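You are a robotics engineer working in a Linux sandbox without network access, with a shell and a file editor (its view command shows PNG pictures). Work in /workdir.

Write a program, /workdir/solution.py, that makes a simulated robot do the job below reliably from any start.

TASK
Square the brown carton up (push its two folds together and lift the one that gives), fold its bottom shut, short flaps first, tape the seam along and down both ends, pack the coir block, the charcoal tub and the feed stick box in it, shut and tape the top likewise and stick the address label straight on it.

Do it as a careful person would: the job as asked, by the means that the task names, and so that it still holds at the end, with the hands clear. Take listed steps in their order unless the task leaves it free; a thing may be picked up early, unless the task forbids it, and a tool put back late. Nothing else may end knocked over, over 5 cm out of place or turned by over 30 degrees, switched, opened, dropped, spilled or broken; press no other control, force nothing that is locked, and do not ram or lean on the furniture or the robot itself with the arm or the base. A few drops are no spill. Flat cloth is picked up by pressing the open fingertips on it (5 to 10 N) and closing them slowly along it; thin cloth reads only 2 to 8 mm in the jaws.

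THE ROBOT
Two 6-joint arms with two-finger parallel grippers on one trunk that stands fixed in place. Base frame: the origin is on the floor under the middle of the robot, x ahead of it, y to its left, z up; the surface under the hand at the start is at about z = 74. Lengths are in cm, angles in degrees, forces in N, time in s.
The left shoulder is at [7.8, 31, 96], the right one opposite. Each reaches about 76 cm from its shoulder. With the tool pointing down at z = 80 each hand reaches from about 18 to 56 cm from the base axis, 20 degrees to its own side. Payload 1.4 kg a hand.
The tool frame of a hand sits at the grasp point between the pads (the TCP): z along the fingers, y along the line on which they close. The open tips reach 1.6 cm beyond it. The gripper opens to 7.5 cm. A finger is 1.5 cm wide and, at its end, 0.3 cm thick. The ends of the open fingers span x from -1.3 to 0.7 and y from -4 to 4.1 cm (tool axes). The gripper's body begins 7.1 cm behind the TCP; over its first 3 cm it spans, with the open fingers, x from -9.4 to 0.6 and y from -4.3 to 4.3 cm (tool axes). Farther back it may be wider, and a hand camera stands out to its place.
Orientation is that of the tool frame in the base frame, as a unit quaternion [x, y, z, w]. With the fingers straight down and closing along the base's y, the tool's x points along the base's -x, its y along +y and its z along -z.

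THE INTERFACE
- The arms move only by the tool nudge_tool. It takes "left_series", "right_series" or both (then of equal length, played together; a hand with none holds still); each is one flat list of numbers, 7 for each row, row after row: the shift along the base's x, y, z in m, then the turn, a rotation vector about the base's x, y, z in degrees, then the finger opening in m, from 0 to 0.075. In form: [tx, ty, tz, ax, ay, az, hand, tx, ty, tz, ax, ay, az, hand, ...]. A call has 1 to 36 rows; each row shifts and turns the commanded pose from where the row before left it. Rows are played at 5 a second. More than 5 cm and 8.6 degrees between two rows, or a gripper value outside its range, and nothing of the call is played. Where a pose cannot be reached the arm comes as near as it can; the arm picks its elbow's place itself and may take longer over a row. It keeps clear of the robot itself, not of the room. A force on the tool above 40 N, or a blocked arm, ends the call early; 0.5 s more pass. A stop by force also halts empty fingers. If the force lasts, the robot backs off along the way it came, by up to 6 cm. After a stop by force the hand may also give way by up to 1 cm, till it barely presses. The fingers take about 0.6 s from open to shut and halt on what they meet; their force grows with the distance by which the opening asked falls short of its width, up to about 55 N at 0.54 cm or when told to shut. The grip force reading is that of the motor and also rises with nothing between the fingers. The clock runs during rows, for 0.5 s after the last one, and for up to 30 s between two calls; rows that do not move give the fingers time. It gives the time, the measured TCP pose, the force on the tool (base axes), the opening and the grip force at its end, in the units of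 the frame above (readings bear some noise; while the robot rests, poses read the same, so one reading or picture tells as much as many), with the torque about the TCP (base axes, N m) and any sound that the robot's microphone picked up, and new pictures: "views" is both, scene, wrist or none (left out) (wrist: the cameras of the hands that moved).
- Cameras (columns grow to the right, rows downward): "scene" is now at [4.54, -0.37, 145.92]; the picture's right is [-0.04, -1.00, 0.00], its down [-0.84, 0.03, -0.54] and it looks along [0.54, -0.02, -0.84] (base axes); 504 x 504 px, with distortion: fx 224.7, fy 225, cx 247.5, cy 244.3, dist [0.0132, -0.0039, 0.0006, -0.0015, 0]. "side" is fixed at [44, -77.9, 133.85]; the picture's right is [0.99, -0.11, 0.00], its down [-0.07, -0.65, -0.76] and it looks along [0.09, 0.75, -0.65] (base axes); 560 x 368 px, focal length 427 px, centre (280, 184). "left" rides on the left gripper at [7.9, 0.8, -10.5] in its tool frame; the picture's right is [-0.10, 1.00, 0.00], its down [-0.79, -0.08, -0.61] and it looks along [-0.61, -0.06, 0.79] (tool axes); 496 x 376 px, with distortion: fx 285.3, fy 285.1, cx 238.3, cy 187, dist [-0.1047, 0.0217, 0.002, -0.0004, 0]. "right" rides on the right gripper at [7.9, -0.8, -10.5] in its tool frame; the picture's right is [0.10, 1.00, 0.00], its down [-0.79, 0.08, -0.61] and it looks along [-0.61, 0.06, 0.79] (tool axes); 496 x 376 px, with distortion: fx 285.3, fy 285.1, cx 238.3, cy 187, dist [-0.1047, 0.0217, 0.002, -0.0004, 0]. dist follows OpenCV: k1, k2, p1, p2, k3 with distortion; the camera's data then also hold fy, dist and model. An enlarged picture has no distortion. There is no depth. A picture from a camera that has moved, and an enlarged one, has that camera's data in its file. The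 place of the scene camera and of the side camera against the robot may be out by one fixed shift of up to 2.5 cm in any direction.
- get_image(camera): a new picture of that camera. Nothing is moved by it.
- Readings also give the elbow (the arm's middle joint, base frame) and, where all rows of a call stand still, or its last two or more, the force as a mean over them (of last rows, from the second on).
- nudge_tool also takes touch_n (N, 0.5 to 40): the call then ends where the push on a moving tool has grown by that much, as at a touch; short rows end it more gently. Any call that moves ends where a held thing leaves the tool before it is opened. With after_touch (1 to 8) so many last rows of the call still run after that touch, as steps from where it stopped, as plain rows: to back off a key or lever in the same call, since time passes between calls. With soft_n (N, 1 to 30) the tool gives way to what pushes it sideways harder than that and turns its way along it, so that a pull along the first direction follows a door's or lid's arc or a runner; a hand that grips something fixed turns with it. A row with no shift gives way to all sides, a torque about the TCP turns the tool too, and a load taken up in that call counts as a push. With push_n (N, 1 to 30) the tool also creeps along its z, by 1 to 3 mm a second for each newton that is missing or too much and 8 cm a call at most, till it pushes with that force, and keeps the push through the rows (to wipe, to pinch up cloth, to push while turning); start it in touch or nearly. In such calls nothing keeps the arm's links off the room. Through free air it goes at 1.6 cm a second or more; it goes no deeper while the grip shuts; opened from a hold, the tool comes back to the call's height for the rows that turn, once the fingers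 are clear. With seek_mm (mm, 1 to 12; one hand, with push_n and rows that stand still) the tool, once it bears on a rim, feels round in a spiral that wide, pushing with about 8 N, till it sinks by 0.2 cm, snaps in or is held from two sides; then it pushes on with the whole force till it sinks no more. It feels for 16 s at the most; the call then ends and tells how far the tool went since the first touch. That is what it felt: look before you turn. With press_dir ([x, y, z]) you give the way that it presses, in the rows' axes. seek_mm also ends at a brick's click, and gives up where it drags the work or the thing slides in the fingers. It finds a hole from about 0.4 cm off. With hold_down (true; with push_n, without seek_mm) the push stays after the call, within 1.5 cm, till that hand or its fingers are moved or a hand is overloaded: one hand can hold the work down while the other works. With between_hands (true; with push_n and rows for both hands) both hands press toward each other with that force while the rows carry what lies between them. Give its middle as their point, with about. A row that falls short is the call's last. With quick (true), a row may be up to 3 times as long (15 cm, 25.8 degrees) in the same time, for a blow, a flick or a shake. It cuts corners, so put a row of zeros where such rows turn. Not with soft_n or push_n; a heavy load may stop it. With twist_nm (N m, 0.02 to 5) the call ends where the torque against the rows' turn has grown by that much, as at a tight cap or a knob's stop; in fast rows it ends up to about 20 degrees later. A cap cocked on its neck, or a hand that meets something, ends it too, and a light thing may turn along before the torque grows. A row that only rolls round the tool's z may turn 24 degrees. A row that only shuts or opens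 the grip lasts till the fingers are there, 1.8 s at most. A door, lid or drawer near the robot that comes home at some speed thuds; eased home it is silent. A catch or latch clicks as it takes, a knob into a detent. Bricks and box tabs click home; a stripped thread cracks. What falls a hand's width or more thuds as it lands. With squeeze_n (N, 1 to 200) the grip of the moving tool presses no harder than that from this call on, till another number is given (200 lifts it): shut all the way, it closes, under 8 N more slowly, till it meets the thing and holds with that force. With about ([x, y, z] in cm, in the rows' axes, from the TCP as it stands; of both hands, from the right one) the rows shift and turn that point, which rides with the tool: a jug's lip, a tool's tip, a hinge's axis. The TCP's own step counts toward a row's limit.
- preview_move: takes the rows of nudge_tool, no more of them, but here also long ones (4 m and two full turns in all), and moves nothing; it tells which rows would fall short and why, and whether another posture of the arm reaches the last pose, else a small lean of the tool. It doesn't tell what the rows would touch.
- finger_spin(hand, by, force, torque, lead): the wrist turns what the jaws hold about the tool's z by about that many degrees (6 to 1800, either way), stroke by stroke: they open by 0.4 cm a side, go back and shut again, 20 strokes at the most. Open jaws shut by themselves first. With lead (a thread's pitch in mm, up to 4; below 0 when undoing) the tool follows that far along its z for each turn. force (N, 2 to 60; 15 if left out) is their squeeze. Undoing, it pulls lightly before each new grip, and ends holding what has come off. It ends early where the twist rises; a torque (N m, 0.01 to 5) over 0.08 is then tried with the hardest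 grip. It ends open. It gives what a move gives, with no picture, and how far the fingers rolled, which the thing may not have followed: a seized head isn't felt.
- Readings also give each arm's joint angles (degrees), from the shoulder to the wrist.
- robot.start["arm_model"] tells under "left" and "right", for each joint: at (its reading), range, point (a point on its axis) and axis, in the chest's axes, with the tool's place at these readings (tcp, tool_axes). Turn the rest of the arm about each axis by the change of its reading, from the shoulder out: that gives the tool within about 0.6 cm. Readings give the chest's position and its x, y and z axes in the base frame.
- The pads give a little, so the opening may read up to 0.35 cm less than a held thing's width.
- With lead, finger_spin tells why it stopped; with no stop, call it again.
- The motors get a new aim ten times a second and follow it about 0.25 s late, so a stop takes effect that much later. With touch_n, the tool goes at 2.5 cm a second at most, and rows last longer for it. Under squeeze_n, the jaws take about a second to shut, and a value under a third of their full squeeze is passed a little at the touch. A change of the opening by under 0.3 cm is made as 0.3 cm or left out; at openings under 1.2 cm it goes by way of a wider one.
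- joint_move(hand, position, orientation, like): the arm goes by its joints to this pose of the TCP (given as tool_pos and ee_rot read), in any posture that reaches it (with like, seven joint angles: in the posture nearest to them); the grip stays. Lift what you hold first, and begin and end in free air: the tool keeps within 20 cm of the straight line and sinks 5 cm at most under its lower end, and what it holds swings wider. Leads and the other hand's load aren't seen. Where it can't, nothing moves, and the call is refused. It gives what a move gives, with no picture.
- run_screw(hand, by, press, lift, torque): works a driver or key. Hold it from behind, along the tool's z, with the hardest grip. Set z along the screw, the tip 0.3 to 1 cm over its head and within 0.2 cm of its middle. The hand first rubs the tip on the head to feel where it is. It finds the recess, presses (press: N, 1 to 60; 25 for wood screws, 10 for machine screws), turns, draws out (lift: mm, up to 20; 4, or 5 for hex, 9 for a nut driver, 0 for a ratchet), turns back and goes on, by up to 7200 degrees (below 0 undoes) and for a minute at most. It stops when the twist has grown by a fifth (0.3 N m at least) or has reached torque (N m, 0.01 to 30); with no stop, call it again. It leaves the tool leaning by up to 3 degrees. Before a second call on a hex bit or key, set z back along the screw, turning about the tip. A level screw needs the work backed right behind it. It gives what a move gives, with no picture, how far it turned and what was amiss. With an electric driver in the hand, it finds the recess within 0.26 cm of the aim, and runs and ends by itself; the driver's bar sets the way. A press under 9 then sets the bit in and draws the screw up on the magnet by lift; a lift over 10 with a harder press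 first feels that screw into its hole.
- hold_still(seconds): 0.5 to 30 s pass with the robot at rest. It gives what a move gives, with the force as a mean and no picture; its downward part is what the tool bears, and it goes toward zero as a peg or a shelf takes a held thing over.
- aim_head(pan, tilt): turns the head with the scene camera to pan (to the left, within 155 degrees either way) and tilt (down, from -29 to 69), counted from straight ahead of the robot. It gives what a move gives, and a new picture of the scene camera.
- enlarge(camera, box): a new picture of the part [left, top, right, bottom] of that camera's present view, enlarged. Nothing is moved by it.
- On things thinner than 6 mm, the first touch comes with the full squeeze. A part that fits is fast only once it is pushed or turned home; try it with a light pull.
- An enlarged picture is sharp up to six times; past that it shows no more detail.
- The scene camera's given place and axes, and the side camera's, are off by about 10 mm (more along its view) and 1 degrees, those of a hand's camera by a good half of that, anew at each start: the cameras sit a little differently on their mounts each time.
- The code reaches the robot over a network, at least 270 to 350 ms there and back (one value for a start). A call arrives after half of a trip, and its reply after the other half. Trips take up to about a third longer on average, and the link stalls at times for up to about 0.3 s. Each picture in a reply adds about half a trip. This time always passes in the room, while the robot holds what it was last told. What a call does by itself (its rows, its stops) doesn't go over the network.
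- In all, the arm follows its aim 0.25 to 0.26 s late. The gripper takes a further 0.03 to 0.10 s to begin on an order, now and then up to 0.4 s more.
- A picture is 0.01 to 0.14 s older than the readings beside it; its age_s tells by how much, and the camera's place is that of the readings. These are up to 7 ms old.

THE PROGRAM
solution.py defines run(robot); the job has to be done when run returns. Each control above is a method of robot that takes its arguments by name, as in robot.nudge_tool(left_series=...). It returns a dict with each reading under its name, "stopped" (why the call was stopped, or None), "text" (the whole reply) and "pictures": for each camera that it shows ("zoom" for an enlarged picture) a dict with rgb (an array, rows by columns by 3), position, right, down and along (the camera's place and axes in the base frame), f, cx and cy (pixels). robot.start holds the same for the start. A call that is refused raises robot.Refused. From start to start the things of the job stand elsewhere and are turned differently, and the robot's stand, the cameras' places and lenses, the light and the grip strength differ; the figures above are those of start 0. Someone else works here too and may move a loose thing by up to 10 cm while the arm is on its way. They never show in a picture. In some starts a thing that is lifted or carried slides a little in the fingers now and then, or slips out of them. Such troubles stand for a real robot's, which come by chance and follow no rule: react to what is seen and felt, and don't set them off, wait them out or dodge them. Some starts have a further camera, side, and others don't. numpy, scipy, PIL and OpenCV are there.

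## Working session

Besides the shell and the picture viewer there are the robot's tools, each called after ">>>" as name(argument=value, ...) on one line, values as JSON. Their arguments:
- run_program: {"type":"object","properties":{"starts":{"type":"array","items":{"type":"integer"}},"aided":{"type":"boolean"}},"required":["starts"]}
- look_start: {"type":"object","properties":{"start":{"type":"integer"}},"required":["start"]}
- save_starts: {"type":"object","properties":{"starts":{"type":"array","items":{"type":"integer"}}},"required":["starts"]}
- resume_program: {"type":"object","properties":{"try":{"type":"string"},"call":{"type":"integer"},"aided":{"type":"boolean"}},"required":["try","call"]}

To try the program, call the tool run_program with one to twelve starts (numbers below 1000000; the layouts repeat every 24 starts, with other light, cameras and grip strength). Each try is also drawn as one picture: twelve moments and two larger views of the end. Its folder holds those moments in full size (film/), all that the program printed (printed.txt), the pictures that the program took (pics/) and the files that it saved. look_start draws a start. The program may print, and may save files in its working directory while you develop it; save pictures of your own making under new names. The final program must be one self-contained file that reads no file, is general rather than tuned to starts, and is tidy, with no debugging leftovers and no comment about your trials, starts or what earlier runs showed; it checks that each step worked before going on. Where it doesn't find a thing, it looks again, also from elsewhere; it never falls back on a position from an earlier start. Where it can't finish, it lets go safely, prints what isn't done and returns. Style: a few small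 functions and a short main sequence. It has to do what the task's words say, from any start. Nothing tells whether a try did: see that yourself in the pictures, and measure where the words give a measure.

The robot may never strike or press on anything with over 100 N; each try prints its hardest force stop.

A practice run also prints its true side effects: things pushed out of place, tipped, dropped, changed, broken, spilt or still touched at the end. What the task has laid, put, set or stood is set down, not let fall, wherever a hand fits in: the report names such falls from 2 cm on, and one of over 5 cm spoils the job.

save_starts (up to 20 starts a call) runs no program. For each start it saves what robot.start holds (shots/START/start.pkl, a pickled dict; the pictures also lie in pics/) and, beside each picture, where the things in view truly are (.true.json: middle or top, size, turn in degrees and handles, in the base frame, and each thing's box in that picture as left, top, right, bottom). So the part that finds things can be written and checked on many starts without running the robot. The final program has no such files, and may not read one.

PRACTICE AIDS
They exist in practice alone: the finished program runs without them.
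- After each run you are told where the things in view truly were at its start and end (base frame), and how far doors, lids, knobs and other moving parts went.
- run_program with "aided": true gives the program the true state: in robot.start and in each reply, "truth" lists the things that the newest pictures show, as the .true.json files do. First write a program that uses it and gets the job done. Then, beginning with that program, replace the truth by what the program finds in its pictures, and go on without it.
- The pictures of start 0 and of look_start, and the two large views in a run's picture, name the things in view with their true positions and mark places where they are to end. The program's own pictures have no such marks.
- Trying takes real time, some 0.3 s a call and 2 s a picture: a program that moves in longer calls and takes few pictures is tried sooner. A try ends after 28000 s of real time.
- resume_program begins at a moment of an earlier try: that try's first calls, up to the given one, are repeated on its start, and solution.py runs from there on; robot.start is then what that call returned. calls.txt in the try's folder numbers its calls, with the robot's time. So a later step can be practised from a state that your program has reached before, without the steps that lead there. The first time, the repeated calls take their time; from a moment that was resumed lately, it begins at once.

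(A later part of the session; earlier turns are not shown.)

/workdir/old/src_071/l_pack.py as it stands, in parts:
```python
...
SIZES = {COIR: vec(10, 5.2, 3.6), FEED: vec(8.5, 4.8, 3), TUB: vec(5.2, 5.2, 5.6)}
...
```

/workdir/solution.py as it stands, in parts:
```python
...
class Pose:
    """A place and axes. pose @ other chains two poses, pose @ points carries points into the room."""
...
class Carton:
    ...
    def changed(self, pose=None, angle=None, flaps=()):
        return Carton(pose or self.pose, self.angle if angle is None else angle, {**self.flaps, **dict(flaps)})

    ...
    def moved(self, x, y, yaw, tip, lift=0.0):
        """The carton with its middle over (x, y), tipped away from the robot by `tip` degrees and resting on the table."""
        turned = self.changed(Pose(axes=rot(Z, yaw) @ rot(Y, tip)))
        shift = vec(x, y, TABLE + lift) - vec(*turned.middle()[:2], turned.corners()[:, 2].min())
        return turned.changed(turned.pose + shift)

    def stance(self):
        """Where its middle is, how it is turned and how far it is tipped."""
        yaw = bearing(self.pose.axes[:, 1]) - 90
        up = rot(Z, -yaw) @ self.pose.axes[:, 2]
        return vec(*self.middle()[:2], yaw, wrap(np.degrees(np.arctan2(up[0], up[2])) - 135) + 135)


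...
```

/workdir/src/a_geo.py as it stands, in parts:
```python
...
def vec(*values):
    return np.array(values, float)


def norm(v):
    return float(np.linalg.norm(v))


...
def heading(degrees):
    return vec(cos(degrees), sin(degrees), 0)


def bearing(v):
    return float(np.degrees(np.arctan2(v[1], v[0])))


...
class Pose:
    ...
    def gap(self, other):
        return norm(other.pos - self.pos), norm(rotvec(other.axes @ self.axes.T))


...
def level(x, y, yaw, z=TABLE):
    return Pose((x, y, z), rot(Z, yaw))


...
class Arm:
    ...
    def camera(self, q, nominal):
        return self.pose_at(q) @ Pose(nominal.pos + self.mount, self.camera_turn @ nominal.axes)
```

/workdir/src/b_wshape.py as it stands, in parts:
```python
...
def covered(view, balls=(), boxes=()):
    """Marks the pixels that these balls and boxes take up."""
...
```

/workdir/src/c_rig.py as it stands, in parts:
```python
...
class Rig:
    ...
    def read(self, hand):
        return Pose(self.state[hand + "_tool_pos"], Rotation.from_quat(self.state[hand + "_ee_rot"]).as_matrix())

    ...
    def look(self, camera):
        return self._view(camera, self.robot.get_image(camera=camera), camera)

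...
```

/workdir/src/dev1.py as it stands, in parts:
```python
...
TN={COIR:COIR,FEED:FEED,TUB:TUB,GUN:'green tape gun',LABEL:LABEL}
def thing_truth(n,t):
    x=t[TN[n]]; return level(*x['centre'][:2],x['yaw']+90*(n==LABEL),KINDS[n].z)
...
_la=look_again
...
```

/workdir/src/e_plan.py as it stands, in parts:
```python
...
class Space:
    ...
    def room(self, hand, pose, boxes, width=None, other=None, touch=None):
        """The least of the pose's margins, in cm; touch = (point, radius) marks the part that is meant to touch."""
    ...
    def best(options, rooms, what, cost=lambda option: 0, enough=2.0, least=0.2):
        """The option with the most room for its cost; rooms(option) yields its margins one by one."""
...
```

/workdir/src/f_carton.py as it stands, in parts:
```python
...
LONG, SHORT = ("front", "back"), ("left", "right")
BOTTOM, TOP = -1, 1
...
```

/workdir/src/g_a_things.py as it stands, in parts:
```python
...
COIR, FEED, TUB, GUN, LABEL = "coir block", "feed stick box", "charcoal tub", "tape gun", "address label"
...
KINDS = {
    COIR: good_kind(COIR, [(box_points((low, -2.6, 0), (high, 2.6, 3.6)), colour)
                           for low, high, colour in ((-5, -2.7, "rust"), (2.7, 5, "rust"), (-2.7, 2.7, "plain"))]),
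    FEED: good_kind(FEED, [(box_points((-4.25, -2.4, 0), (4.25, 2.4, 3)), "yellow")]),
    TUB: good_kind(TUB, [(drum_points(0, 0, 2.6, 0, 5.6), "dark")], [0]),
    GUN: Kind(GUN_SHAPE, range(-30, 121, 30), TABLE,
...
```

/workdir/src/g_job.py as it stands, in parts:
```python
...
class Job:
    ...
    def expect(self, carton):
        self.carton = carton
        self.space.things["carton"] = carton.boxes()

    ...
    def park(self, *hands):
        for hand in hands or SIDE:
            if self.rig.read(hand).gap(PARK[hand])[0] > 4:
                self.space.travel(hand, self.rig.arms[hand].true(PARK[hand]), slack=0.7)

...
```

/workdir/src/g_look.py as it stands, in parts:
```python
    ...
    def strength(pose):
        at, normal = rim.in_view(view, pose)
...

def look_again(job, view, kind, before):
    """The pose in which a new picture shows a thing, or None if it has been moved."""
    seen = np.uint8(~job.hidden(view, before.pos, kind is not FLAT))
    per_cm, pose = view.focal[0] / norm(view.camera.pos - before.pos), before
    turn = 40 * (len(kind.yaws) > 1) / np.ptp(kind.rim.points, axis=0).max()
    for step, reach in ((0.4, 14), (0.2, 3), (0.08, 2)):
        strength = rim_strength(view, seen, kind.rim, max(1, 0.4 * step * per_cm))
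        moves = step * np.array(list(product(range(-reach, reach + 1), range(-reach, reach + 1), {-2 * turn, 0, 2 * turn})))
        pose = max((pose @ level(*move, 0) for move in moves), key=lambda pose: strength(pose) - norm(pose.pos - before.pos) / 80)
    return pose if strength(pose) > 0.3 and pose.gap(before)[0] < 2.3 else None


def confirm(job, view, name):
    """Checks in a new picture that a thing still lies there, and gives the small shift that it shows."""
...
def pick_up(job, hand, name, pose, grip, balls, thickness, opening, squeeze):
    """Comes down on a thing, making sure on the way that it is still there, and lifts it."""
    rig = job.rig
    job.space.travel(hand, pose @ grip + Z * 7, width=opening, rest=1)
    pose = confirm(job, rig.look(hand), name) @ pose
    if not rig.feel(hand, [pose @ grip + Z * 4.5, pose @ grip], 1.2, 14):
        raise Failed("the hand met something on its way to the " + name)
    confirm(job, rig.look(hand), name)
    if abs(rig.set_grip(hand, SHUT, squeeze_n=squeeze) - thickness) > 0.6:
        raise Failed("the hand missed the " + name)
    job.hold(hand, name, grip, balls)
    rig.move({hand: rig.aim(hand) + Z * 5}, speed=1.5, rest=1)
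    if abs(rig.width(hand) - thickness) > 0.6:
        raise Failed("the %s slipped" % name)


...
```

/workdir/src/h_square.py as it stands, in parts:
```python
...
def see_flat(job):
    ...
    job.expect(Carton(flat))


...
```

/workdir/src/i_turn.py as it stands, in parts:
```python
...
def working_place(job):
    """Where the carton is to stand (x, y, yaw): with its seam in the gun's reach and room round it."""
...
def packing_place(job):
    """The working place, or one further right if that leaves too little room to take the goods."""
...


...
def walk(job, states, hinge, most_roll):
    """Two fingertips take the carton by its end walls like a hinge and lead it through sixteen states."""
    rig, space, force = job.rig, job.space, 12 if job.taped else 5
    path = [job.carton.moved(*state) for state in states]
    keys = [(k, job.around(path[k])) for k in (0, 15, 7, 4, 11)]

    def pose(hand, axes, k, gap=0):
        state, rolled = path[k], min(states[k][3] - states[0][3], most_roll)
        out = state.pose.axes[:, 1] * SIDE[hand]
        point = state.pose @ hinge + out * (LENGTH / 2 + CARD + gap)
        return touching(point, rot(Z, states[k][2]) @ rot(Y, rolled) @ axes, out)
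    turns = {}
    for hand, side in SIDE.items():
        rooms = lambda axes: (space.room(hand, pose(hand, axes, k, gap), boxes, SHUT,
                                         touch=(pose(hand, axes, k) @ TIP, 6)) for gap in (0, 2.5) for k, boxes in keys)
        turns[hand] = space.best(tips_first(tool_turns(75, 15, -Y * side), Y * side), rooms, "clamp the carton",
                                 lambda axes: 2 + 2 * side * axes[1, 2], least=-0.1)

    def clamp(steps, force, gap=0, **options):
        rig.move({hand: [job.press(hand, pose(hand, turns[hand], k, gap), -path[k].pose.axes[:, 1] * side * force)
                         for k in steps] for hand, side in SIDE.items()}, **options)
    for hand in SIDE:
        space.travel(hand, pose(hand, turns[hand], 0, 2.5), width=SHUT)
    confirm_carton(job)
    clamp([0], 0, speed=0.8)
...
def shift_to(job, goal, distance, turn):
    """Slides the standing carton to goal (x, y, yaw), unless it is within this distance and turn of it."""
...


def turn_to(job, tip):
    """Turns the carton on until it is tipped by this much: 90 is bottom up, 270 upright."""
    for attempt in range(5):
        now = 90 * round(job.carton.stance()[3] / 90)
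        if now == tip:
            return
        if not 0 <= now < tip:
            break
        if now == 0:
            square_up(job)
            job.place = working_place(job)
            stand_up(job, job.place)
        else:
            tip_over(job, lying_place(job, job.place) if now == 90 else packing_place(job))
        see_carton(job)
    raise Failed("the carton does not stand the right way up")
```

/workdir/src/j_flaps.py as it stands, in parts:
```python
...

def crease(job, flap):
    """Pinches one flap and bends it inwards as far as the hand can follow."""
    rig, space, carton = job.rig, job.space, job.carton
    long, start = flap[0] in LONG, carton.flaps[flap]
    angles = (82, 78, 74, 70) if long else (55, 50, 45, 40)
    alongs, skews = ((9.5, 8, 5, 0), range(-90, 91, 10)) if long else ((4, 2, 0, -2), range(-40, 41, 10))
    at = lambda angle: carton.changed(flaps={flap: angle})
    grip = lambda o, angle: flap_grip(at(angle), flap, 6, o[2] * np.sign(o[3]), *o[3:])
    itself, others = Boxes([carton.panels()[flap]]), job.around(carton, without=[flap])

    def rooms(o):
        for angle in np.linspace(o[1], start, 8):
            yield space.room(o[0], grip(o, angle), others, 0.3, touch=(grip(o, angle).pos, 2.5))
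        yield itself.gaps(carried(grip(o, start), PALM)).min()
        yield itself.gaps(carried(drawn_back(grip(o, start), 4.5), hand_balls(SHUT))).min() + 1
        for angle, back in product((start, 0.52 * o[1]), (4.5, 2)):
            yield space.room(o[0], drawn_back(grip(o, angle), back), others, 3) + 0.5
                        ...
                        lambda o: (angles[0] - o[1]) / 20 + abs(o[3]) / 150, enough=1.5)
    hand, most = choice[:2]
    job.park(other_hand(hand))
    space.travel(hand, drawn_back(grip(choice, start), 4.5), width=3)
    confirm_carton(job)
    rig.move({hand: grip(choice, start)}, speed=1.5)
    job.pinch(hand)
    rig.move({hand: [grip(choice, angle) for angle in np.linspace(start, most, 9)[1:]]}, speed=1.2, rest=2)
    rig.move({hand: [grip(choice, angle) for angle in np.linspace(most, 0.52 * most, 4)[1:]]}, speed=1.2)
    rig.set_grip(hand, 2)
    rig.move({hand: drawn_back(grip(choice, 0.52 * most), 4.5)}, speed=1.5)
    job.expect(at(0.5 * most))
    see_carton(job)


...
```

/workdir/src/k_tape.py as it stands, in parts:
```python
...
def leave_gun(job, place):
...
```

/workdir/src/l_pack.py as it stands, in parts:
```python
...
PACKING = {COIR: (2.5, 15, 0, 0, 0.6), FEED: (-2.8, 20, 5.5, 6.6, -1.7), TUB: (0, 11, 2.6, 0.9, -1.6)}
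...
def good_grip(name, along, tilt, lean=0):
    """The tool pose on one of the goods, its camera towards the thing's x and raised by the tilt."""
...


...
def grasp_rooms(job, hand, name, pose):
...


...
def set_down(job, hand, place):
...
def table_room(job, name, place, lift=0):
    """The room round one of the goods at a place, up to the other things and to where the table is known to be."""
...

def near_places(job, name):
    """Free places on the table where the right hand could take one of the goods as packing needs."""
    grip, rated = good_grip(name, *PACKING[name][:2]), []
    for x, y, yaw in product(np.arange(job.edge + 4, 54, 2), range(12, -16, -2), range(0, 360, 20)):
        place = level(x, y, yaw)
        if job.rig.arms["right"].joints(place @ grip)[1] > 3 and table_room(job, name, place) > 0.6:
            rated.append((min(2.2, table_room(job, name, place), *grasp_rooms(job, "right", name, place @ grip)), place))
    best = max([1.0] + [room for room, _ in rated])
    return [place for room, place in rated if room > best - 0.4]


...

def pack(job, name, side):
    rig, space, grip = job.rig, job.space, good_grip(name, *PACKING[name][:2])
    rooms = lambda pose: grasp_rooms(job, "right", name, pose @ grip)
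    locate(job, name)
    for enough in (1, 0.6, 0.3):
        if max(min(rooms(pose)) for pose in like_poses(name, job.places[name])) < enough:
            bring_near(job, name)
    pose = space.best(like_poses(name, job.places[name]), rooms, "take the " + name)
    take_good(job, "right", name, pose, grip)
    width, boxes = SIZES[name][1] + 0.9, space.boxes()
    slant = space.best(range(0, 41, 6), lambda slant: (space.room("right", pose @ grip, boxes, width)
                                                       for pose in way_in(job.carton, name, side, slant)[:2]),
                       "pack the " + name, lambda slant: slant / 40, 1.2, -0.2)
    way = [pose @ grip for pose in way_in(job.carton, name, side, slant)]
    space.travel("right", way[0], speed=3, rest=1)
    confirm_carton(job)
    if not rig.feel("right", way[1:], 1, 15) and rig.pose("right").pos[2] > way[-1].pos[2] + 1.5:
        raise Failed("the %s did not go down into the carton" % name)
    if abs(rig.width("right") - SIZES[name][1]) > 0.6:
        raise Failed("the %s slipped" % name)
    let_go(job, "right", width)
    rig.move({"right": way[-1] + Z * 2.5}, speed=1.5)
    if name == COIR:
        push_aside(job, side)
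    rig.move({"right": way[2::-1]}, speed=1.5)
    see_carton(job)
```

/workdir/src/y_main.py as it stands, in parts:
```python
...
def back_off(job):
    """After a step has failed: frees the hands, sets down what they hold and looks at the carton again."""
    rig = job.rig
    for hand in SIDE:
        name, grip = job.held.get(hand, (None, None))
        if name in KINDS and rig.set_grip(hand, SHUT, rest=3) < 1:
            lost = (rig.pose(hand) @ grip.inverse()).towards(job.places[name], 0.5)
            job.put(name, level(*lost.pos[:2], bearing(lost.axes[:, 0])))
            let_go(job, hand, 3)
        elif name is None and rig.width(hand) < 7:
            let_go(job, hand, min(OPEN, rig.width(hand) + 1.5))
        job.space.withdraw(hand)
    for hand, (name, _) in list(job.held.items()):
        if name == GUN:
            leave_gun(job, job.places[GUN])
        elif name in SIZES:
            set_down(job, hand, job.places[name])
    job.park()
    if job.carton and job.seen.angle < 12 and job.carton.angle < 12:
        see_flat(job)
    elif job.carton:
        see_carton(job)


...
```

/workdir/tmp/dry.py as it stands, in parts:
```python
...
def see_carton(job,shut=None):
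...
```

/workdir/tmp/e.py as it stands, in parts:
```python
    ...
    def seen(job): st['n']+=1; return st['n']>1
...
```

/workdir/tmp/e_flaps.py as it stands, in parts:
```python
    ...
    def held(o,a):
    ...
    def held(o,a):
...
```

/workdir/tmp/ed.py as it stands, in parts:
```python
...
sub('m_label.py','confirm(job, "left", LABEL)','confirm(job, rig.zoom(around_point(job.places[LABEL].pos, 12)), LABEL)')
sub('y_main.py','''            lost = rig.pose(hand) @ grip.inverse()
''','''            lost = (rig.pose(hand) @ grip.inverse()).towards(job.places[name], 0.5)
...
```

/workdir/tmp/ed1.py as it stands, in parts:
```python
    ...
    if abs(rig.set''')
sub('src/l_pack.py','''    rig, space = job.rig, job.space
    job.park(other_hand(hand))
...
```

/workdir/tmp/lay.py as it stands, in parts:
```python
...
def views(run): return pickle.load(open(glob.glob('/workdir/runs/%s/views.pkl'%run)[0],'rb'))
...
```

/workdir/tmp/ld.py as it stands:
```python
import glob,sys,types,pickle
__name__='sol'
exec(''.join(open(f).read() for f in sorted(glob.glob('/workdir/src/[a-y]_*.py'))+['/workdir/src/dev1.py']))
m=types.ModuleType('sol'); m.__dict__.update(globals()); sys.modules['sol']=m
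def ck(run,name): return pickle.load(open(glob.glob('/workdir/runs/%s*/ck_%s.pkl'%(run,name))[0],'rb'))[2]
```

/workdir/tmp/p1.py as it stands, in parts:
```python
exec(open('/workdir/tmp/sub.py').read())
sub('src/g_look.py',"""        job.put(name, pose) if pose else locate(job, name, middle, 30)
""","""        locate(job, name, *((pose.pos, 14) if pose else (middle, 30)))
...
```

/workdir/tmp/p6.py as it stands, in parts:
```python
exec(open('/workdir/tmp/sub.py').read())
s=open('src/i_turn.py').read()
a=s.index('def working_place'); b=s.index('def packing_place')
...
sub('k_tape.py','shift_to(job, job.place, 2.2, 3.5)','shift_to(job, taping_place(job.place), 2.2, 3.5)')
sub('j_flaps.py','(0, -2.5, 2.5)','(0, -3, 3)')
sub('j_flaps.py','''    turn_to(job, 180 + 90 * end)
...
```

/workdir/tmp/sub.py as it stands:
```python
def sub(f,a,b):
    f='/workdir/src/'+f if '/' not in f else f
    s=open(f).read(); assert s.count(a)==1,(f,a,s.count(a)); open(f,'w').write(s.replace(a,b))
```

```bash
cd /workdir && python - <<'E'
exec(open('tmp/sub.py').read())
sub('g_look.py','''def look_again(job, view, kind, before):''','''def looks_down(view):
    """Whether a camera's view is steep enough to tell how far off a thing on the table is."""
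    return view.camera.axes[2, 2] < -0.7


def look_again(job, view, kind, before):''')
sub('g_look.py','''    return pose if strength(pose) > 0.3 and pose.gap(before)[0] < 2.3 else None
''','''    found, ahead = strength(pose) > 0.3, heading(bearing(view.camera.axes[:, 2]))
    if not looks_down(view):
        pose -= 0.7 * ahead * ((pose.pos - before.pos) @ ahead)
    return pose if found and pose.gap(before)[0] < 2.3 else None
''')
sub('g_look.py','''    pose = confirm(job, rig.look(hand), name) @ pose
''','''    view = rig.look(hand)
    pose = confirm(job, view, name) @ pose
''')
sub('g_look.py','''    confirm(job, rig.look(hand), name)
''','''    if looks_down(view):
        confirm(job, rig.look(hand), name)
''')
sub('i_turn.py','''                                 lambda axes: 2 + 2 * side * axes[1, 2], least=-0.1)''','''                                 lambda axes: 2 + 2 * side * axes[1, 2] + 2 * (-side * axes[1, 0] > 0.75), least=-0.1)''')
sub('i_turn.py','''    """Two fingertips take the carton by its end walls like a hinge and lead it through sixteen states."""
''','''    """Two fingertips take the carton by its end walls like a hinge and lead it through sixteen states.

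    Their corners give a better hold than their flat edge does.
    """
''')
sub('i_turn.py','''            job.place = working_place(job)
''','''            job.place = working_place(job)
            job.bay = packing_place(job)
''')
sub('i_turn.py','if now == 90 else packing_place(job))','if now == 90 else job.bay)')
sub('j_flaps.py','''def crease(job, flap):
    """Pinches one flap and bends it inwards as far as the hand can follow."""
''','''def crease(job, flap, angles):
    """Pinches one flap and bends it to the first of these angles that the hand can follow it to."""
''')
sub('j_flaps.py','''    long, start = flap[0] in LONG, carton.flaps[flap]
    angles = (82, 78, 74, 70) if long else (55, 50, 45, 40)
    alongs, skews = ((9.5, 8, 5, 0), range(-90, 91, 10)) if long else ((4, 2, 0, -2), range(-40, 41, 10))
''','''    start, sprung = carton.flaps[flap], lambda angle: max(0, 0.52 * angle)
    alongs, skews = ((9.5, 8, 5, 0), range(-90, 91, 10)) if flap[0] in LONG else ((4, 2, 0, -2), range(-40, 41, 10))
''')
sub('j_flaps.py','product((start, 0.52 * o[1]), (4.5, 2))','product((start, sprung(o[1])), (4.5, 2))')
sub('j_flaps.py','np.linspace(most, 0.52 * most, 4)','np.linspace(most, sprung(most), 4)')
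sub('j_flaps.py','grip(choice, 0.52 * most), 4.5)','grip(choice, sprung(most)), 4.5)')
sub('j_flaps.py','job.expect(at(0.5 * most))','job.expect(at(sprung(most) - 1))')
sub('j_flaps.py','''< 12:
            crease(job, flap)''','''< 12:
            crease(job, flap, (55, 50, 45, 40))''')
sub('j_flaps.py','''< 22:
            crease(job, flap)''','''< 22:
            crease(job, flap, (82, 78, 74, 70))''')
sub('l_pack.py','''def pack(job, name, side):
    rig, space, grip = job.rig, job.space, good_grip(name, *PACKING[name][:2])
    rooms = lambda pose: grasp_rooms(job, "right", name, pose @ grip)
''','''def open_for_packing(job):
    """Sees to it that the carton stands upright in its place, with no flap leaning over its mouth."""
    turn_to(job, 270)
    with suppress(NoWay):
        shift_to(job, job.bay, 4, 7)
    for flap in product(LONG + SHORT, [TOP]):
        if job.carton.flaps[flap] > 10:
            with suppress(NoWay):
                crease(job, flap, [-job.carton.flaps[flap]])


def pack(job, name, side):
    rig, space, grip = job.rig, job.space, good_grip(name, *PACKING[name][:2])
    rooms = lambda pose: grasp_rooms(job, "right", name, pose @ grip)
    open_for_packing(job)
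''')
sub('l_pack.py','''def near_places(job, name):''','''def put_aside(job, hand):
    """Sets the thing in this hand down where it was taken, or as near to there as there is room."""
    name, grip = job.held[hand]
    places = [job.places[name] @ level(0, 0, yaw, 0) + vec(x, y, 0)
              for x, y, yaw in product(range(-8, 9, 2), range(-4, 13, 2), (0, -20, 20))]
    rooms = lambda place: chain([table_room(job, name, place) + 1], grasp_rooms(job, hand, name, place @ grip))
    set_down(job, hand, job.space.best(places, rooms, "set the %s down" % name,
                                       lambda place: place.gap(job.places[name]) @ vec(0.1, 0.01), 0.8, -0.3))


def near_places(job, name):''')
sub('y_main.py','''    for hand, (name, _) in list(job.held.items()):
        if name == GUN:
            leave_gun(job, job.places[GUN])
        elif name in SIZES:
            set_down(job, hand, job.places[name])
    job.park()
    if job.carton and job.seen.angle < 12 and job.carton.angle < 12:
        see_flat(job)
    elif job.carton:
        see_carton(job)
''','''    if any(name == GUN for name, _ in job.held.values()):
        leave_gun(job, job.places[GUN])
    job.park()
    if job.carton and job.seen.angle < 12 and job.carton.angle < 12:
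        see_flat(job)
    elif job.carton:
        see_carton(job)
    for hand in [hand for hand, (name, _) in job.held.items() if name in SIZES]:
        put_aside(job, hand)
''')
E
grep -n "def gap" -A4 src/a_geo.py; grep -n "def level" -A3 src/a_geo.py; grep -n "def __sub__\|def __add__\|def __isub__" -A2 src/a_geo.py; cat tmp/dry.py | head -120
```

```text
110:    def gap(self, other):
111-        return norm(other.pos - self.pos), norm(rotvec(other.axes @ self.axes.T))
112-
113-
114-def placed(point, axes, at):
119:def level(x, y, yaw, z=TABLE):
120-    return Pose((x, y, z), rot(Z, yaw))
121-
122-
94:    def __add__(self, shift):
95-        return Pose(self.pos + shift, self.axes)
96-
97:    def __sub__(self, shift):
98-        return Pose(self.pos - shift, self.axes)
99-
"""dry.py START [+v]: dry run of solution.py on a kinematic mock (no contacts; perception = expectation)"""
import sys,os,pickle,copy,glob,json,numpy as np
S=int(sys.argv[1]); os.makedirs('/tmp/dry/%d'%S,exist_ok=True); os.chdir('/tmp/dry/%d'%S)
g={'__name__':'sol'}; exec(compile(open('/workdir/solution.py').read(),'solution.py','exec'),g); globals().update({k:v for k,v in g.items() if k[0]!='_'})
g['DRY']=True; g['_ONCE']=True
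for x in sys.argv[2:]:
    if x[0]!='+':
        a,b=map(int,x.split('-')); g['_FIRST'],g['_LAST']=a,b
        if a: g['_RESUME']='ck_%d.pkl'%(a-1)
def _rp(s):
    L=sys._getframe(1).f_locals
    return vec(0,3*(L.get('height',-9)>0),-3*(L.get('along',0)>11.5))
Strip.roller=_rp; Strip.centre=lambda s:0
LAY=pickle.load(open('/workdir/tmp/layouts.pkl','rb'))[S]
def get_to_know(job):
    job.rig.move(PARK,speed=4); job.edge=LAY['edge']; job.expect(Carton(level(*LAY['flat'])))
    job.space.things['poster']=[(level(*LAY['poster'])@Pose(axes=rot(Y,15))@Pose((10,0,12)),vec(10,30,18))]
    for n in KINDS: job.put(n,level(*LAY[n],KINDS[n].z))
    if '+cal' in sys.argv:
      for h in SIDE:
        P=looking_poses(job.space,h,job.carton.pose@FLAT_MIDDLE,7); log('poses',len(P))
        for p in P: job.space.travel(h,p)
        job.park(h)
    job.homes=dict(job.places)
def see_carton(job,shut=None):
    if shut is None: job.park()
def touch(rig,hand,d,dist): rig.move({hand:rig.aim(hand)+d*(dist-1.5)}); return rig.pose(hand)
_sg=Rig.set_grip
def set_grip(rig,hand,w,**k):
    f=sys._getframe(1); r=_sg(rig,hand,w,**k)
    if w==0 and f.f_code.co_name=='pick_up': r=rig.robot.fix[hand]=rig.state[hand+'_gripper_width']=f.f_locals['thickness']
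    elif w==0 and f.f_code.co_name=='pinch': r=.26
    elif w>0: rig.robot.fix[hand]=0
    return r
Rig.look=Rig.zoom=lambda *a:0
_way=Space.way
def way(s,hand,goal,width=None):
    w=_way(s,hand,goal,width)
    if len(s.loads[hand]):
        x=min(p.pos[0] for p in w)-LAY['edge']
        if x<4 and x<min(w[0].pos[0],w[-1].pos[0])-LAY['edge']-1: log('   DRY: load',len(s.loads[hand]),'edge%+.0f'%x,'from',w[0].pos.round(0),'to',goal.pos.round(0))
    return w
Space.way=way
Rig.touch=touch; Rig.set_grip=set_grip
g.update(get_to_know=get_to_know,see_carton=see_carton,confirm_carton=lambda job:0,see_flat=lambda job:0,confirm_flat=lambda job:0,
  locate=lambda *a,**k:0,confirm=lambda *a:Pose())
if 'dry_hooks' in g: g['dry_hooks'](g)
class Refused(Exception): pass
class Mock:
    Refused=Refused
    def __init__(s):
        g['_reg']()
        if g['_RESUME']: n,s.s0,job=pickle.load(open(g['_RESUME'],'rb')); st=job.rig.state
        else: st=s.s0=pickle.load(open('/workdir/shots/%s/start.pkl'%S,'rb'))
        st=dict(st,truth=[]); s.start=dict(st); s.st=dict(st); s.fix={h:0 for h in SIDE}
        s.p={h:(job.rig.sent[h] if g['_RESUME'] else Pose(st[h+'_tool_pos'],Rotation.from_quat(st[h+'_ee_rot']).as_matrix())) for h in SIDE}
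    def out(s,**k):
        for h,p in s.p.items(): s.st[h+'_tool_pos']=list(p.pos); s.st[h+'_ee_rot']=list(Rotation.from_matrix(p.axes).as_quat())
        s.st.update(stopped=None,text=' rip'); return dict(s.st,**k)
    def nudge_tool(s,**k):
        text=''
        for h in SIDE:
            if h+'_series' in k:
                R=np.reshape(k[h+'_series'],(-1,7)); assert 1<=len(R)<=36
                for r in R:
                    assert norm(r[:3])<=.05 and norm(r[3:6])<=8.6,('row too long',r)
                    s.p[h]=Pose(s.p[h].pos+r[:3]*100,from_rotvec(r[3:6])@s.p[h].axes); q,m=joints_for(h,s.p[h])
                    if m<-2.5 and not text: text='!'; log('   DRY: limit',caller(('move','_play','feel','_dbg','call','travel','nudge_tool','clamp','roll_along')),h,q.round(0),round(m))
                s.st[h+'_gripper_width']=R[-1,6]*100 or s.fix[h]; s.st['t']+=len(R)*.2/(1+('left_series' in k and 'right_series' in k))
        return s.out()
    def __getattr__(s,n): return lambda **k: s.out()
mock=Mock(); g['_Count'].fix=mock.fix
print('%2d'%S,end=' '); g['run'](mock)
print('\n'.join(l for l in LOG if '+v' in sys.argv or 'DRY' in l or l.startswith(('   no','Trace'))))
```

```bash
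cd /workdir && ./m 0-16 && cat > tmp/q.py <<'E'
exec(open('/workdir/tmp/lay.py').read())
import types
for run in ('086_start28','086_start26','086_start31','084_start14','084_start6','086_start45','084_start17'):
    job=pickle.load(open('/workdir/runs/%s/ck_0.pkl'%run,'rb'))[2]
    out=[]
    V=[v for v in views(run) if 'pick_up' in v.tag and not looks_down(v)]
    for v in V:
        n=min((n for n in v.places if n!=LABEL),key=lambda n:norm(v.places[n].pos-v.hands[v.source].pos))
        if v.hands[v.source].pos[2]<81 or TN[n] not in v.truth: continue
        job.hidden=lambda view,*a:covered(view,[b for b in v.balls if norm(b[:3]-view.camera.pos)<norm(v.places[n].pos-view.camera.pos)+1],[])
        p=_la(job,v,KINDS[n],v.places[n]); T=thing_truth(n,v.truth)
        out.append('%s z%.2f %s'%(n[:4],v.camera.axes[2,2],None if p is None else (p.pos-T.pos)[:2].round(1)))
    print(run,*out[:7],sep=' | ')
E
python tmp/q.py; cat tmp/all.sh; (N=2 tmp/all.sh > /tmp/all.out 2>&1 &)
```

```text
086_start28 | tape z-0.04 [0.6 0.1] | tape z-0.04 [0.6 0.1] | tape z-0.04 [0.5 0.1] | tape z-0.04 [0.6 0. ] | tape z-0.04 [0.7 0.1] | coir z-0.60 [-0.4  0.4] | coir z-0.60 [-0.4  0.4]
086_start26 | tape z-0.04 [ 0.2 -0.3] | tape z-0.04 [ 0.2 -0.5] | tape z-0.04 [ 0.3 -0.3] | tape z-0.04 [ 0.2 -0.4] | tape z-0.04 [ 0.2 -0.4] | tape z-0.04 [ 0.2 -0.4]
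086_start31 | tape z-0.37 [0.3 0.1] | coir z-0.60 [-0.1  0.3] | coir z-0.66 [0.  0.3] | feed z-0.60 [-0.1  0.1] | tape z-0.21 [0.2 0.1]
084_start14 | tape z-0.53 [ 0.5 -0.3] | feed z-0.70 [-0.  -0.1] | tape z-0.53 [ 1.  -0.4] | tape z-0.53 [ 1.2 -0.3] | tape z-0.53 [ 1.1 -0.3] | tape z-0.53 [ 1.  -0.3] | tape z-0.53 [ 1.  -0.3]
084_start6 | tape z-0.53 [-0.2 -0.4]
086_start45 | tape z-0.05 [ 0.1 -0.6] | tape z-0.04 [ 0.1 -0.6] | tape z-0.04 [ 0.1 -0.6] | tape z-0.04 [ 0.1 -0.4] | tape z-0.04 [ 0.1 -0.4] | tape z-0.04 [ 0.1 -0.4]
084_start17 | tape z-0.66 [ 0.4 -0.6] | tape z-0.66 [ 0.3 -0.6] | tape z-0.66 [ 0.4 -0.5]
#!/bin/bash
# dry run on all layouts
cd /workdir; seq 0 23 | xargs -P2 -I{} sh -c "OMP_NUM_THREADS=1 OPENBLAS_NUM_THREADS=1 python tmp/dry.py {} $* > /tmp/dry/o_{}.txt 2>&1"
for s in $(seq 0 23); do grep -v '^$' /tmp/dry/o_$s.txt | grep -v 'no take the \(coir\|feed\|char\)' | grep -v '^ *\(File\|\^\|~\|Trace\)' | cut -c1-200 | head -${N:-5}; done
```

```bash
cd /workdir && sleep 420; cat /tmp/all.out | grep -v "DRY: load" | head -60; python - <<'E'
exec(open('tmp/sub.py').read())
sub('g_look.py','''def looks_down(view):
    """Whether a camera's view is steep enough to tell how far off a thing on the table is."""
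    return view.camera.axes[2, 2] < -0.7
''','''def steepness(view):
    """How far a camera looks down, in degrees; a flat view tells badly how far off a thing is."""
    return np.degrees(np.arcsin(-view.camera.axes[2, 2]))
''')
sub('g_look.py','if not looks_down(view):','if steepness(view) < 44:')
sub('g_look.py','if looks_down(view):','if steepness(view) > 34:')
E
```

```text
 0 step 1 FAILED AttributeError("'int' object has no attribute 'camera'") troubles 0 real 1
 1 step 1 FAILED AttributeError("'int' object has no attribute 'camera'") troubles 0 real 1
 2 step 1 FAILED AttributeError("'int' object has no attribute 'camera'") troubles 0 real 1
 3 step 1 FAILED AttributeError("'int' object has no attribute 'camera'") troubles 0 real 1
 4 step 1 FAILED AttributeError("'int' object has no attribute 'camera'") troubles 0 real 0
 5 step 1 FAILED AttributeError("'int' object has no attribute 'camera'") troubles 0 real 1
 6 step 1 FAILED AttributeError("'int' object has no attribute 'camera'") troubles 0 real 1
 7 step 1 FAILED AttributeError("'int' object has no attribute 'camera'") troubles 0 real 0
 8 step 1 FAILED AttributeError("'int' object has no attribute 'camera'") troubles 0 real 0
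 9 step 1 FAILED AttributeError("'int' object has no attribute 'camera'") troubles 0 real 0
10 step 1 FAILED AttributeError("'int' object has no attribute 'camera'") troubles 0 real 0
11 step 1 FAILED AttributeError("'int' object has no attribute 'camera'") troubles 0 real 1
12 step 1 FAILED AttributeError("'int' object has no attribute 'camera'") troubles 0 real 0
13 step 1 FAILED AttributeError("'int' object has no attribute 'camera'") troubles 0 real 0
14 step 1 FAILED AttributeError("'int' object has no attribute 'camera'") troubles 0 real 1
15 step 1 FAILED AttributeError("'int' object has no attribute 'camera'") troubles 0 real 1
16 step 1 FAILED AttributeError("'int' object has no attribute 'camera'") troubles 0 real 1
17 step 1 FAILED AttributeError("'int' object has no attribute 'camera'") troubles 0 real 0
18 step 1 FAILED AttributeError("'int' object has no attribute 'camera'") troubles 0 real 0
19 step 1 FAILED AttributeError("'int' object has no attribute 'camera'") troubles 0 real 1
20 step 1 FAILED AttributeError("'int' object has no attribute 'camera'") troubles 0 real 0
21 step 1 FAILED AttributeError("'int' object has no attribute 'camera'") troubles 0 real 0
22 step 1 FAILED AttributeError("'int' object has no attribute 'camera'") troubles 0 real 1
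23 step 1 FAILED AttributeError("'int' object has no attribute 'camera'") troubles 0 real 0
```

```bash
cd /workdir && python - <<'E'
exec(open('tmp/sub.py').read())
sub('/workdir/tmp/dry.py',"confirm=lambda *a:Pose())","confirm=lambda *a:Pose(),steepness=lambda v:60)")
sub('/workdir/tmp/dry.py',"""    if shut is None: job.park()
""","""    if shut is None: job.park()
    f=sys._getframe(1).f_code.co_name
    if '+noise' in sys.argv and f in('turn_to','shift_to') and job.carton.angle>60:
        st=job.carton.stance(); k=1 if f=='turn_to' else .4
        job.expect(job.carton.moved(*(st+k*RNG.uniform((-1,-.7,-2.5,0),(1,.7,4.5,0)))))
    if '+bent' in sys.argv and f=='turn_to' and job.carton.stance()[3]>260:
        job.expect(job.carton.changed(flaps={((LONG+SHORT)[S%4],TOP):20}))
RNG=np.random.default_rng(S+sum(int(a[5:]) for a in sys.argv if a.startswith('+seed')))
""")
E
./m 0-16; cp solution.py /tmp/dry/solution.py; sed -i "s#open('/workdir/solution.py')#open('/tmp/dry/solution.py')#" tmp/dry.py; cat > tmp/mk.sh <<'E'
#!/bin/bash
# builds the mock's own copy, then the wanted build
cd /workdir; ./m 0-16; cp solution.py /tmp/dry/solution.py; ./m "${@:-0-16}"
E
chmod +x tmp/mk.sh; tmp/mk.sh 0-1; python tmp/dry.py 2 0-1; (N=4 tmp/all.sh +noise > /tmp/all.out 2>&1 &)
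```

```text
 2 step 1 ok troubles 0 real 1
```

>>> run_program(starts=[24,26,43,45], aided=true)

```text
start 24: the program ran to its end; ended at 194 s after 64 calls; force stops 0; side effects: none; picture: runs/087_start24/film.png
truly, at the start (base frame, cm): brown carton middle [45.2, -13.7, 74.2], turned -93.0 degrees; coir block middle [48.6, 3.6, 75.8], turned 7.0 degrees; brown carton inside top [40.8, -13.5, 81.8], turned -93.0 degrees; charcoal tub middle [68.4, -2.0, 76.8], turned -6.0 degrees; feed stick box middle [50.8, 16.0, 75.5], turned -97.0 degrees; address label middle [62.9, 12.0, 81.5], turned -83.0 degrees; brown carton left bottom flap middle [36.9, -9.7, 74.8], turned to 0.0 degrees (shut 90.0, open 0.0); brown carton front bottom flap middle [36.4, -13.2, 74.2], turned to 0.0 degrees (shut 90.0, open 0.0); brown carton back bottom flap middle [35.5, -28.2, 75.1], turned to 0.0 degrees (shut 90.0, open 0.0); brown carton left wall middle [45.4, -10.2, 74.8], turned to 2.0 degrees (shut 90.0, open 0.0); brown carton right bottom flap middle [35.7, -31.7, 74.4], turned to -0.0 degrees (shut 90.0, open 0.0); brown carton back wall middle [44.4, -28.7, 75.1], turned to 178.0 degrees (shut 90.0, open 0.0); brown carton right wall middle [44.2, -32.2, 74.4], turned to 2.0 degrees (shut 90.0, open 0.0); brown carton left top flap middle [53.9, -10.7, 74.8], turned to 0.0 degrees (shut 90.0, open 0.0); brown carton front top flap middle [54.1, -14.2, 74.2], turned to 0.0 degrees (shut 90.0, open 0.0); brown carton back top flap middle [53.2, -29.2, 75.1], turned to 0.0 degrees (shut 90.0, open 0.0)
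truly, at the end (base frame, cm): coir block middle [48.6, 3.6, 75.8], turned 7.0 degrees; brown carton inside top [40.8, -13.5, 81.8], turned -93.0 degrees; charcoal tub middle [68.4, -2.0, 76.8], turned -6.0 degrees; feed stick box middle [50.8, 16.0, 75.5], turned -97.0 degrees; address label middle [62.9, 12.0, 81.5], turned -83.0 degrees; green tape gun middle [38.7, -63.4, 76.9], turned 35.0 degrees; brown carton right bottom flap middle [35.7, -31.7, 74.4], turned to -0.0 degrees (shut 90.0, open 0.0); brown carton back bottom flap middle [35.5, -28.2, 75.1], turned to 0.0 degrees (shut 90.0, open 0.0); brown carton right wall middle [44.2, -32.2, 74.4], turned to 2.0 degrees (shut 90.0, open 0.0); brown carton back wall middle [44.4, -28.7, 75.1], turned to 178.0 degrees (shut 90.0, open 0.0)
truly, parts that move: brown carton left bottom flap turns from 90 (shut) to 0 (open) degrees: 0 at the start, 0 to 0 on the way, 0 at the end; brown carton front bottom flap turns from 90 (shut) to 0 (open) degrees: 0 at the start, 0 to 0 on the way, 0 at the end; brown carton back bottom flap turns from 90 (shut) to 0 (open) degrees: 0 at the start, 0 to 0 on the way, 0 at the end; brown carton left wall turns from 90 (shut) to 0 (open) degrees: 2 at the start, 2 to 2 on the way, 2 at the end; brown carton right bottom flap turns from 90 (shut) to 0 (open) degrees: -0 at the start, -0 to -0 on the way, -0 at the end; brown carton back wall turns from 90 (shut) to 0 (open) degrees: 178 at the start, 178 to 178 on the way, 178 at the end; brown carton right wall turns from 90 (shut) to 0 (open) degrees: 2 at the start, 2 to 2 on the way, 2 at the end; brown carton left top flap turns from 90 (shut) to 0 (open) degrees: 0 at the start, 0 to 0 on the way, 0 at the end
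step 1 ok troubles 0 real 329

start 26: the program ran to its end; ended at 188 s after 64 calls; force stops 0; side effects: none; picture: runs/087_start26/film.png
truly, at the start (base frame, cm): brown carton middle [37.1, -8.8, 74.2], turned -92.0 degrees; coir block middle [41.0, 13.5, 75.8], turned -56.0 degrees; brown carton inside top [32.6, -8.7, 81.8], turned -92.0 degrees; charcoal tub middle [29.3, 18.8, 76.8], turned 56.0 degrees; feed stick box middle [41.8, 24.5, 75.5], turned 168.0 degrees; address label middle [57.8, 14.6, 81.5], turned -83.0 degrees; brown carton front bottom flap middle [28.2, -8.5, 74.2], turned to 0.0 degrees (shut 90.0, open 0.0); brown carton left bottom flap middle [28.8, -5.0, 74.8], turned to 0.0 degrees (shut 90.0, open 0.0); brown carton left wall middle [37.2, -5.3, 74.8], turned to 2.0 degrees (shut 90.0, open 0.0); brown carton back bottom flap middle [27.6, -23.4, 75.1], turned to 0.0 degrees (shut 90.0, open 0.0); brown carton back wall middle [36.5, -23.8, 75.1], turned to 178.0 degrees (shut 90.0, open 0.0); brown carton right bottom flap middle [27.8, -27.0, 74.4], turned to -0.0 degrees (shut 90.0, open 0.0); brown carton left top flap middle [45.7, -5.7, 74.8], turned to 0.0 degrees (shut 90.0, open 0.0); brown carton right wall middle [36.3, -27.4, 74.4], turned to 2.0 degrees (shut 90.0, open 0.0); brown carton front top flap middle [46.0, -9.2, 74.2], turned to 0.0 degrees (shut 90.0, open 0.0); brown carton back top flap middle [45.3, -24.2, 75.1], turned to 0.0 degrees (shut 90.0, open 0.0)
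truly, at the end (base frame, cm): coir block middle [41.0, 13.5, 75.8], turned -56.0 degrees; brown carton inside top [32.6, -8.7, 81.8], turned -92.0 degrees; charcoal tub middle [29.3, 18.8, 76.8], turned 56.0 degrees; feed stick box middle [41.8, 24.5, 75.5], turned 168.0 degrees; address label middle [57.8, 14.6, 81.5], turned -83.0 degrees; green tape gun middle [38.2, -63.0, 76.9], turned 35.0 degrees; brown carton right bottom flap middle [27.8, -27.0, 74.4], turned to -0.0 degrees (shut 90.0, open 0.0); brown carton right wall middle [36.3, -27.4, 74.4], turned to 2.0 degrees (shut 90.0, open 0.0); brown carton back bottom flap middle [27.6, -23.4, 75.1], turned to 0.0 degrees (shut 90.0, open 0.0)
truly, parts that move: brown carton front bottom flap turns from 90 (shut) to 0 (open) degrees: 0 at the start, 0 to 0 on the way, 0 at the end; brown carton left bottom flap turns from 90 (shut) to 0 (open) degrees: 0 at the start, 0 to 0 on the way, 0 at the end; brown carton left wall turns from 90 (shut) to 0 (open) degrees: 2 at the start, 2 to 2 on the way, 2 at the end; brown carton back bottom flap turns from 90 (shut) to 0 (open) degrees: 0 at the start, 0 to 0 on the way, 0 at the end; brown carton back wall turns from 90 (shut) to 0 (open) degrees: 178 at the start, 178 to 178 on the way, 178 at the end; brown carton right bottom flap turns from 90 (shut) to 0 (open) degrees: -0 at the start, -0 to -0 on the way, -0 at the end; brown carton left top flap turns from 90 (shut) to 0 (open) degrees: 0 at the start, 0 to 0 on the way, 0 at the end; brown carton right wall turns from 90 (shut) to 0 (open) degrees: 2 at the start, 2 to 2 on the way, 2 at the end
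solution.py:2508: UserWarning: Optimal rotation is not uniquely or poorly defined for the given sets of vectors.
  R=Rotation.align_vectors(b-b.mean(0),a-a.mean(0))[0].as_matrix(); c.pose=Pose(b.mean(0)-R@a.mean(0),R); c.err=abs(c.pose@a-b).max(); return c
step 1 ok troubles 0 real 313

start 43: the program ran to its end; ended at 190 s after 61 calls; force stops 0; side effects: none; picture: runs/087_start43/film.png
truly, at the start (base frame, cm): brown carton middle [42.1, -14.2, 74.2], turned -82.0 degrees; coir block middle [32.2, 3.7, 75.8], turned 1.0 degrees; brown carton inside top [37.7, -14.9, 81.8], turned -82.0 degrees; charcoal tub middle [33.3, 14.2, 76.8], turned 145.0 degrees; feed stick box middle [47.4, 9.9, 75.5], turned 81.0 degrees; address label middle [57.1, 3.8, 81.5], turned -99.0 degrees; brown carton front bottom flap middle [33.3, -15.5, 74.2], turned to 0.0 degrees (shut 90.0, open 0.0); brown carton back bottom flap middle [35.5, -30.3, 75.1], turned to 0.0 degrees (shut 90.0, open 0.0); brown carton left bottom flap middle [33.2, -12.0, 74.8], turned to 0.0 degrees (shut 90.0, open 0.0); brown carton back wall middle [44.3, -29.1, 75.1], turned to 178.0 degrees (shut 90.0, open 0.0); brown carton right bottom flap middle [36.4, -33.8, 74.4], turned to -0.0 degrees (shut 90.0, open 0.0); brown carton left wall middle [41.6, -10.7, 74.8], turned to 2.0 degrees (shut 90.0, open 0.0); brown carton right wall middle [44.8, -32.5, 74.4], turned to 2.0 degrees (shut 90.0, open 0.0); brown carton front top flap middle [50.9, -12.9, 74.2], turned to 0.0 degrees (shut 90.0, open 0.0); brown carton back top flap middle [53.0, -27.8, 75.1], turned to 0.0 degrees (shut 90.0, open 0.0); brown carton left top flap middle [50.0, -9.5, 74.8], turned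 to 0.0 degrees (shut 90.0, open 0.0)
truly, at the end (base frame, cm): coir block middle [32.2, 3.7, 75.8], turned 1.0 degrees; brown carton inside top [37.7, -14.9, 81.8], turned -82.0 degrees; charcoal tub middle [33.3, 14.2, 76.8], turned 145.0 degrees; feed stick box middle [47.4, 9.9, 75.5], turned 81.0 degrees; address label middle [57.1, 3.8, 81.5], turned -99.0 degrees; green tape gun middle [38.3, -62.8, 76.9], turned 35.0 degrees; brown carton right bottom flap middle [36.4, -33.8, 74.4], turned to -0.0 degrees (shut 90.0, open 0.0); brown carton back bottom flap middle [35.5, -30.3, 75.1], turned to 0.0 degrees (shut 90.0, open 0.0); brown carton right wall middle [44.8, -32.5, 74.4], turned to 2.0 degrees (shut 90.0, open 0.0); brown carton back wall middle [44.3, -29.1, 75.1], turned to 178.0 degrees (shut 90.0, open 0.0)
truly, parts that move: brown carton front bottom flap turns from 90 (shut) to 0 (open) degrees: 0 at the start, 0 to 0 on the way, 0 at the end; brown carton back bottom flap turns from 90 (shut) to 0 (open) degrees: 0 at the start, 0 to 0 on the way, 0 at the end; brown carton left bottom flap turns from 90 (shut) to 0 (open) degrees: 0 at the start, 0 to 0 on the way, 0 at the end; brown carton back wall turns from 90 (shut) to 0 (open) degrees: 178 at the start, 178 to 178 on the way, 178 at the end; brown carton right bottom flap turns from 90 (shut) to 0 (open) degrees: -0 at the start, -0 to -0 on the way, -0 at the end; brown carton left wall turns from 90 (shut) to 0 (open) degrees: 2 at the start, 2 to 2 on the way, 2 at the end; brown carton right wall turns from 90 (shut) to 0 (open) degrees: 2 at the start, 2 to 2 on the way, 2 at the end; brown carton front top flap turns from 90 (shut) to 0 (open) degrees: 0 at the start,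 0 to 0 on the way, 0 at the end
step 1 ok troubles 0 real 327

start 45: the program ran to its end; ended at 183 s after 62 calls; force stops 0; side effects: none; picture: runs/087_start45/film.png
truly, at the start (base frame, cm): brown carton middle [53.0, -24.5, 74.2], turned -90.0 degrees; coir block middle [44.0, -7.0, 75.8], turned -2.0 degrees; brown carton inside top [48.5, -24.5, 81.8], turned -90.0 degrees; charcoal tub middle [38.4, 4.4, 76.8], turned -84.0 degrees; feed stick box middle [56.0, -6.4, 75.5], turned 76.0 degrees; address label middle [64.5, -3.0, 81.5], turned -90.0 degrees; brown carton front bottom flap middle [44.1, -24.5, 74.2], turned to 0.0 degrees (shut 90.0, open 0.0); brown carton left bottom flap middle [44.5, -21.0, 74.8], turned to 0.0 degrees (shut 90.0, open 0.0); brown carton back bottom flap middle [44.1, -39.5, 75.1], turned to 0.0 degrees (shut 90.0, open 0.0); brown carton right bottom flap middle [44.5, -43.0, 74.4], turned to -0.0 degrees (shut 90.0, open 0.0); brown carton left wall middle [53.0, -21.0, 74.8], turned to 2.0 degrees (shut 90.0, open 0.0); brown carton back wall middle [53.0, -39.5, 75.1], turned to 178.0 degrees (shut 90.0, open 0.0); brown carton left top flap middle [61.5, -21.0, 74.8], turned to 0.0 degrees (shut 90.0, open 0.0); brown carton front top flap middle [61.9, -24.5, 74.2], turned to 0.0 degrees (shut 90.0, open 0.0); brown carton back top flap middle [61.9, -39.5, 75.1], turned to 0.0 degrees (shut 90.0, open 0.0); green tape gun middle [54.7, -60.2, 76.9], turned 4.0 degrees
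truly, at the end (base frame, cm): brown carton middle [53.0, -24.5, 74.2], turned -90.0 degrees; coir block middle [44.0, -7.0, 75.8], turned -2.0 degrees; brown carton inside top [48.5, -24.5, 81.8], turned -90.0 degrees; charcoal tub middle [38.4, 4.4, 76.8], turned -84.0 degrees; feed stick box middle [56.0, -6.4, 75.5], turned 76.0 degrees; address label middle [64.5, -3.0, 81.5], turned -90.0 degrees; green tape gun middle [39.9, -62.9, 76.9], turned 35.0 degrees; brown carton right bottom flap middle [44.5, -43.0, 74.4], turned to -0.0 degrees (shut 90.0, open 0.0); brown carton back bottom flap middle [44.1, -39.5, 75.1], turned to 0.0 degrees (shut 90.0, open 0.0)
truly, parts that move: brown carton front bottom flap turns from 90 (shut) to 0 (open) degrees: 0 at the start, 0 to 0 on the way, 0 at the end; brown carton left bottom flap turns from 90 (shut) to 0 (open) degrees: 0 at the start, 0 to 0 on the way, 0 at the end; brown carton back bottom flap turns from 90 (shut) to 0 (open) degrees: 0 at the start, 0 to 0 on the way, 0 at the end; brown carton right bottom flap turns from 90 (shut) to 0 (open) degrees: -0 at the start, -0 to -0 on the way, -0 at the end; brown carton left wall turns from 90 (shut) to 0 (open) degrees: 2 at the start, 2 to 2 on the way, 2 at the end; brown carton back wall turns from 90 (shut) to 0 (open) degrees: 178 at the start, 178 to 178 on the way, 178 at the end; brown carton left top flap turns from 90 (shut) to 0 (open) degrees: 0 at the start, 0 to 0 on the way, 0 at the end; brown carton front top flap turns from 90 (shut) to 0 (open) degrees: 0 at the start, 0 to 0 on the way, 0 at the end
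step 1 ok troubles 0 real 309
```

```bash
cd /workdir; sleep 200; for s in $(seq 0 23); do grep -v '^$' /tmp/dry/o_$s.txt | grep -v 'no take the \(coir\|feed\|char\)' | grep -v '^ *\(File\|\^\|~\|Trace\)' | grep -v "DRY: load"| cut -c1-200 | head -4; done; pgrep -f dry.py | wc -l; grep -h "confirm\|move the" runs/087*/log.txt
```

```text
 0 step 16 ok troubles 0 real 34
 1 step 16 ok troubles 0 real 33
 2 step 16 ok troubles 0 real 59
 3 step 16 ok troubles 0 real 56
 4 step 16 ok troubles 0 real 58
 5 step 16 ok troubles 0 real 49
 6 step 16 ok troubles 0 real 37
 7 step 16 ok troubles 0 real 64
 8 step 16 ok troubles 0 real 57
 9 step 16 ok troubles 0 real 52
10 step 16 ok troubles 0 real 77
11 step 16 ok troubles 0 real 67
12 step 16 ok troubles 0 real 32
13 step 16 ok troubles 0 real 36
14 step 16 ok troubles 0 real 34
15 step 16 ok troubles 0 real 31
16 step 16 ok troubles 0 real 53
17 step 16 ok troubles 0 real 40
18 step 16 ok troubles 0 real 44
19 step 16 ok troubles 0 real 41
20 step 16 ok troubles 0 real 47
21 step 16 ok troubles 0 real 52
22 step 16 ok troubles 0 real 44
23 step 16 ok troubles 0 real 56
0
   > move the tape gun 0 30 -6.5 -1 0 room 1.7 0s
    confirm:1149  tape g P(47.0,-48.8,74.0;5) err [0.1 0.1] -0
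   > move the tape gun 0 30 -6.5 -1 0 room 1.7 0s
    confirm:1149  tape g P(46.2,-43.0,74.0;12) err [ 0.2 -0.4] -0
   > move the tape gun 0 30 -6.5 -1 0 room 1.7 0s
    confirm:1149  tape g P(45.6,-51.7,74.0;1) err [ 0.1 -0. ] 0
   > move the tape gun 0 30 -6.5 -1 0 room 1.7 0s
    confirm:1149  tape g P(54.7,-60.8,74.0;4) err [-0.  -0.6] -0
```

```bash
cd /workdir && grep -h "clamp the carton" /tmp/dry/*/log.txt | sed 's/array//g; s/[][(),]/ /g' | awk '{x=$9; z=$6; if((z>0&&x>0.75)||(z<0&&x<-0.75)) print}' | sort | uniq -c; for s in 0 1 2 3; do (python tmp/dry.py $s 7-10 +bent +v | grep -i "fold a flap\|step\|no \|limit" | cut -c1-150) ; done
```

```text
 0 step 10 ok troubles 0 real 14
   > fold a flap left -20 5 -50 -1 room 0.8 0s
 1 step 10 ok troubles 0 real 5
   > fold a flap left -20 5 40 1 room 1.3 0s
 2 step 10 ok troubles 0 real 9
   > fold a flap right -20 4 -10 -1 room 2.2 0s
 3 step 10 ok troubles 0 real 7
   > fold a flap right -20 4 10 1 room 1.7 0s
```

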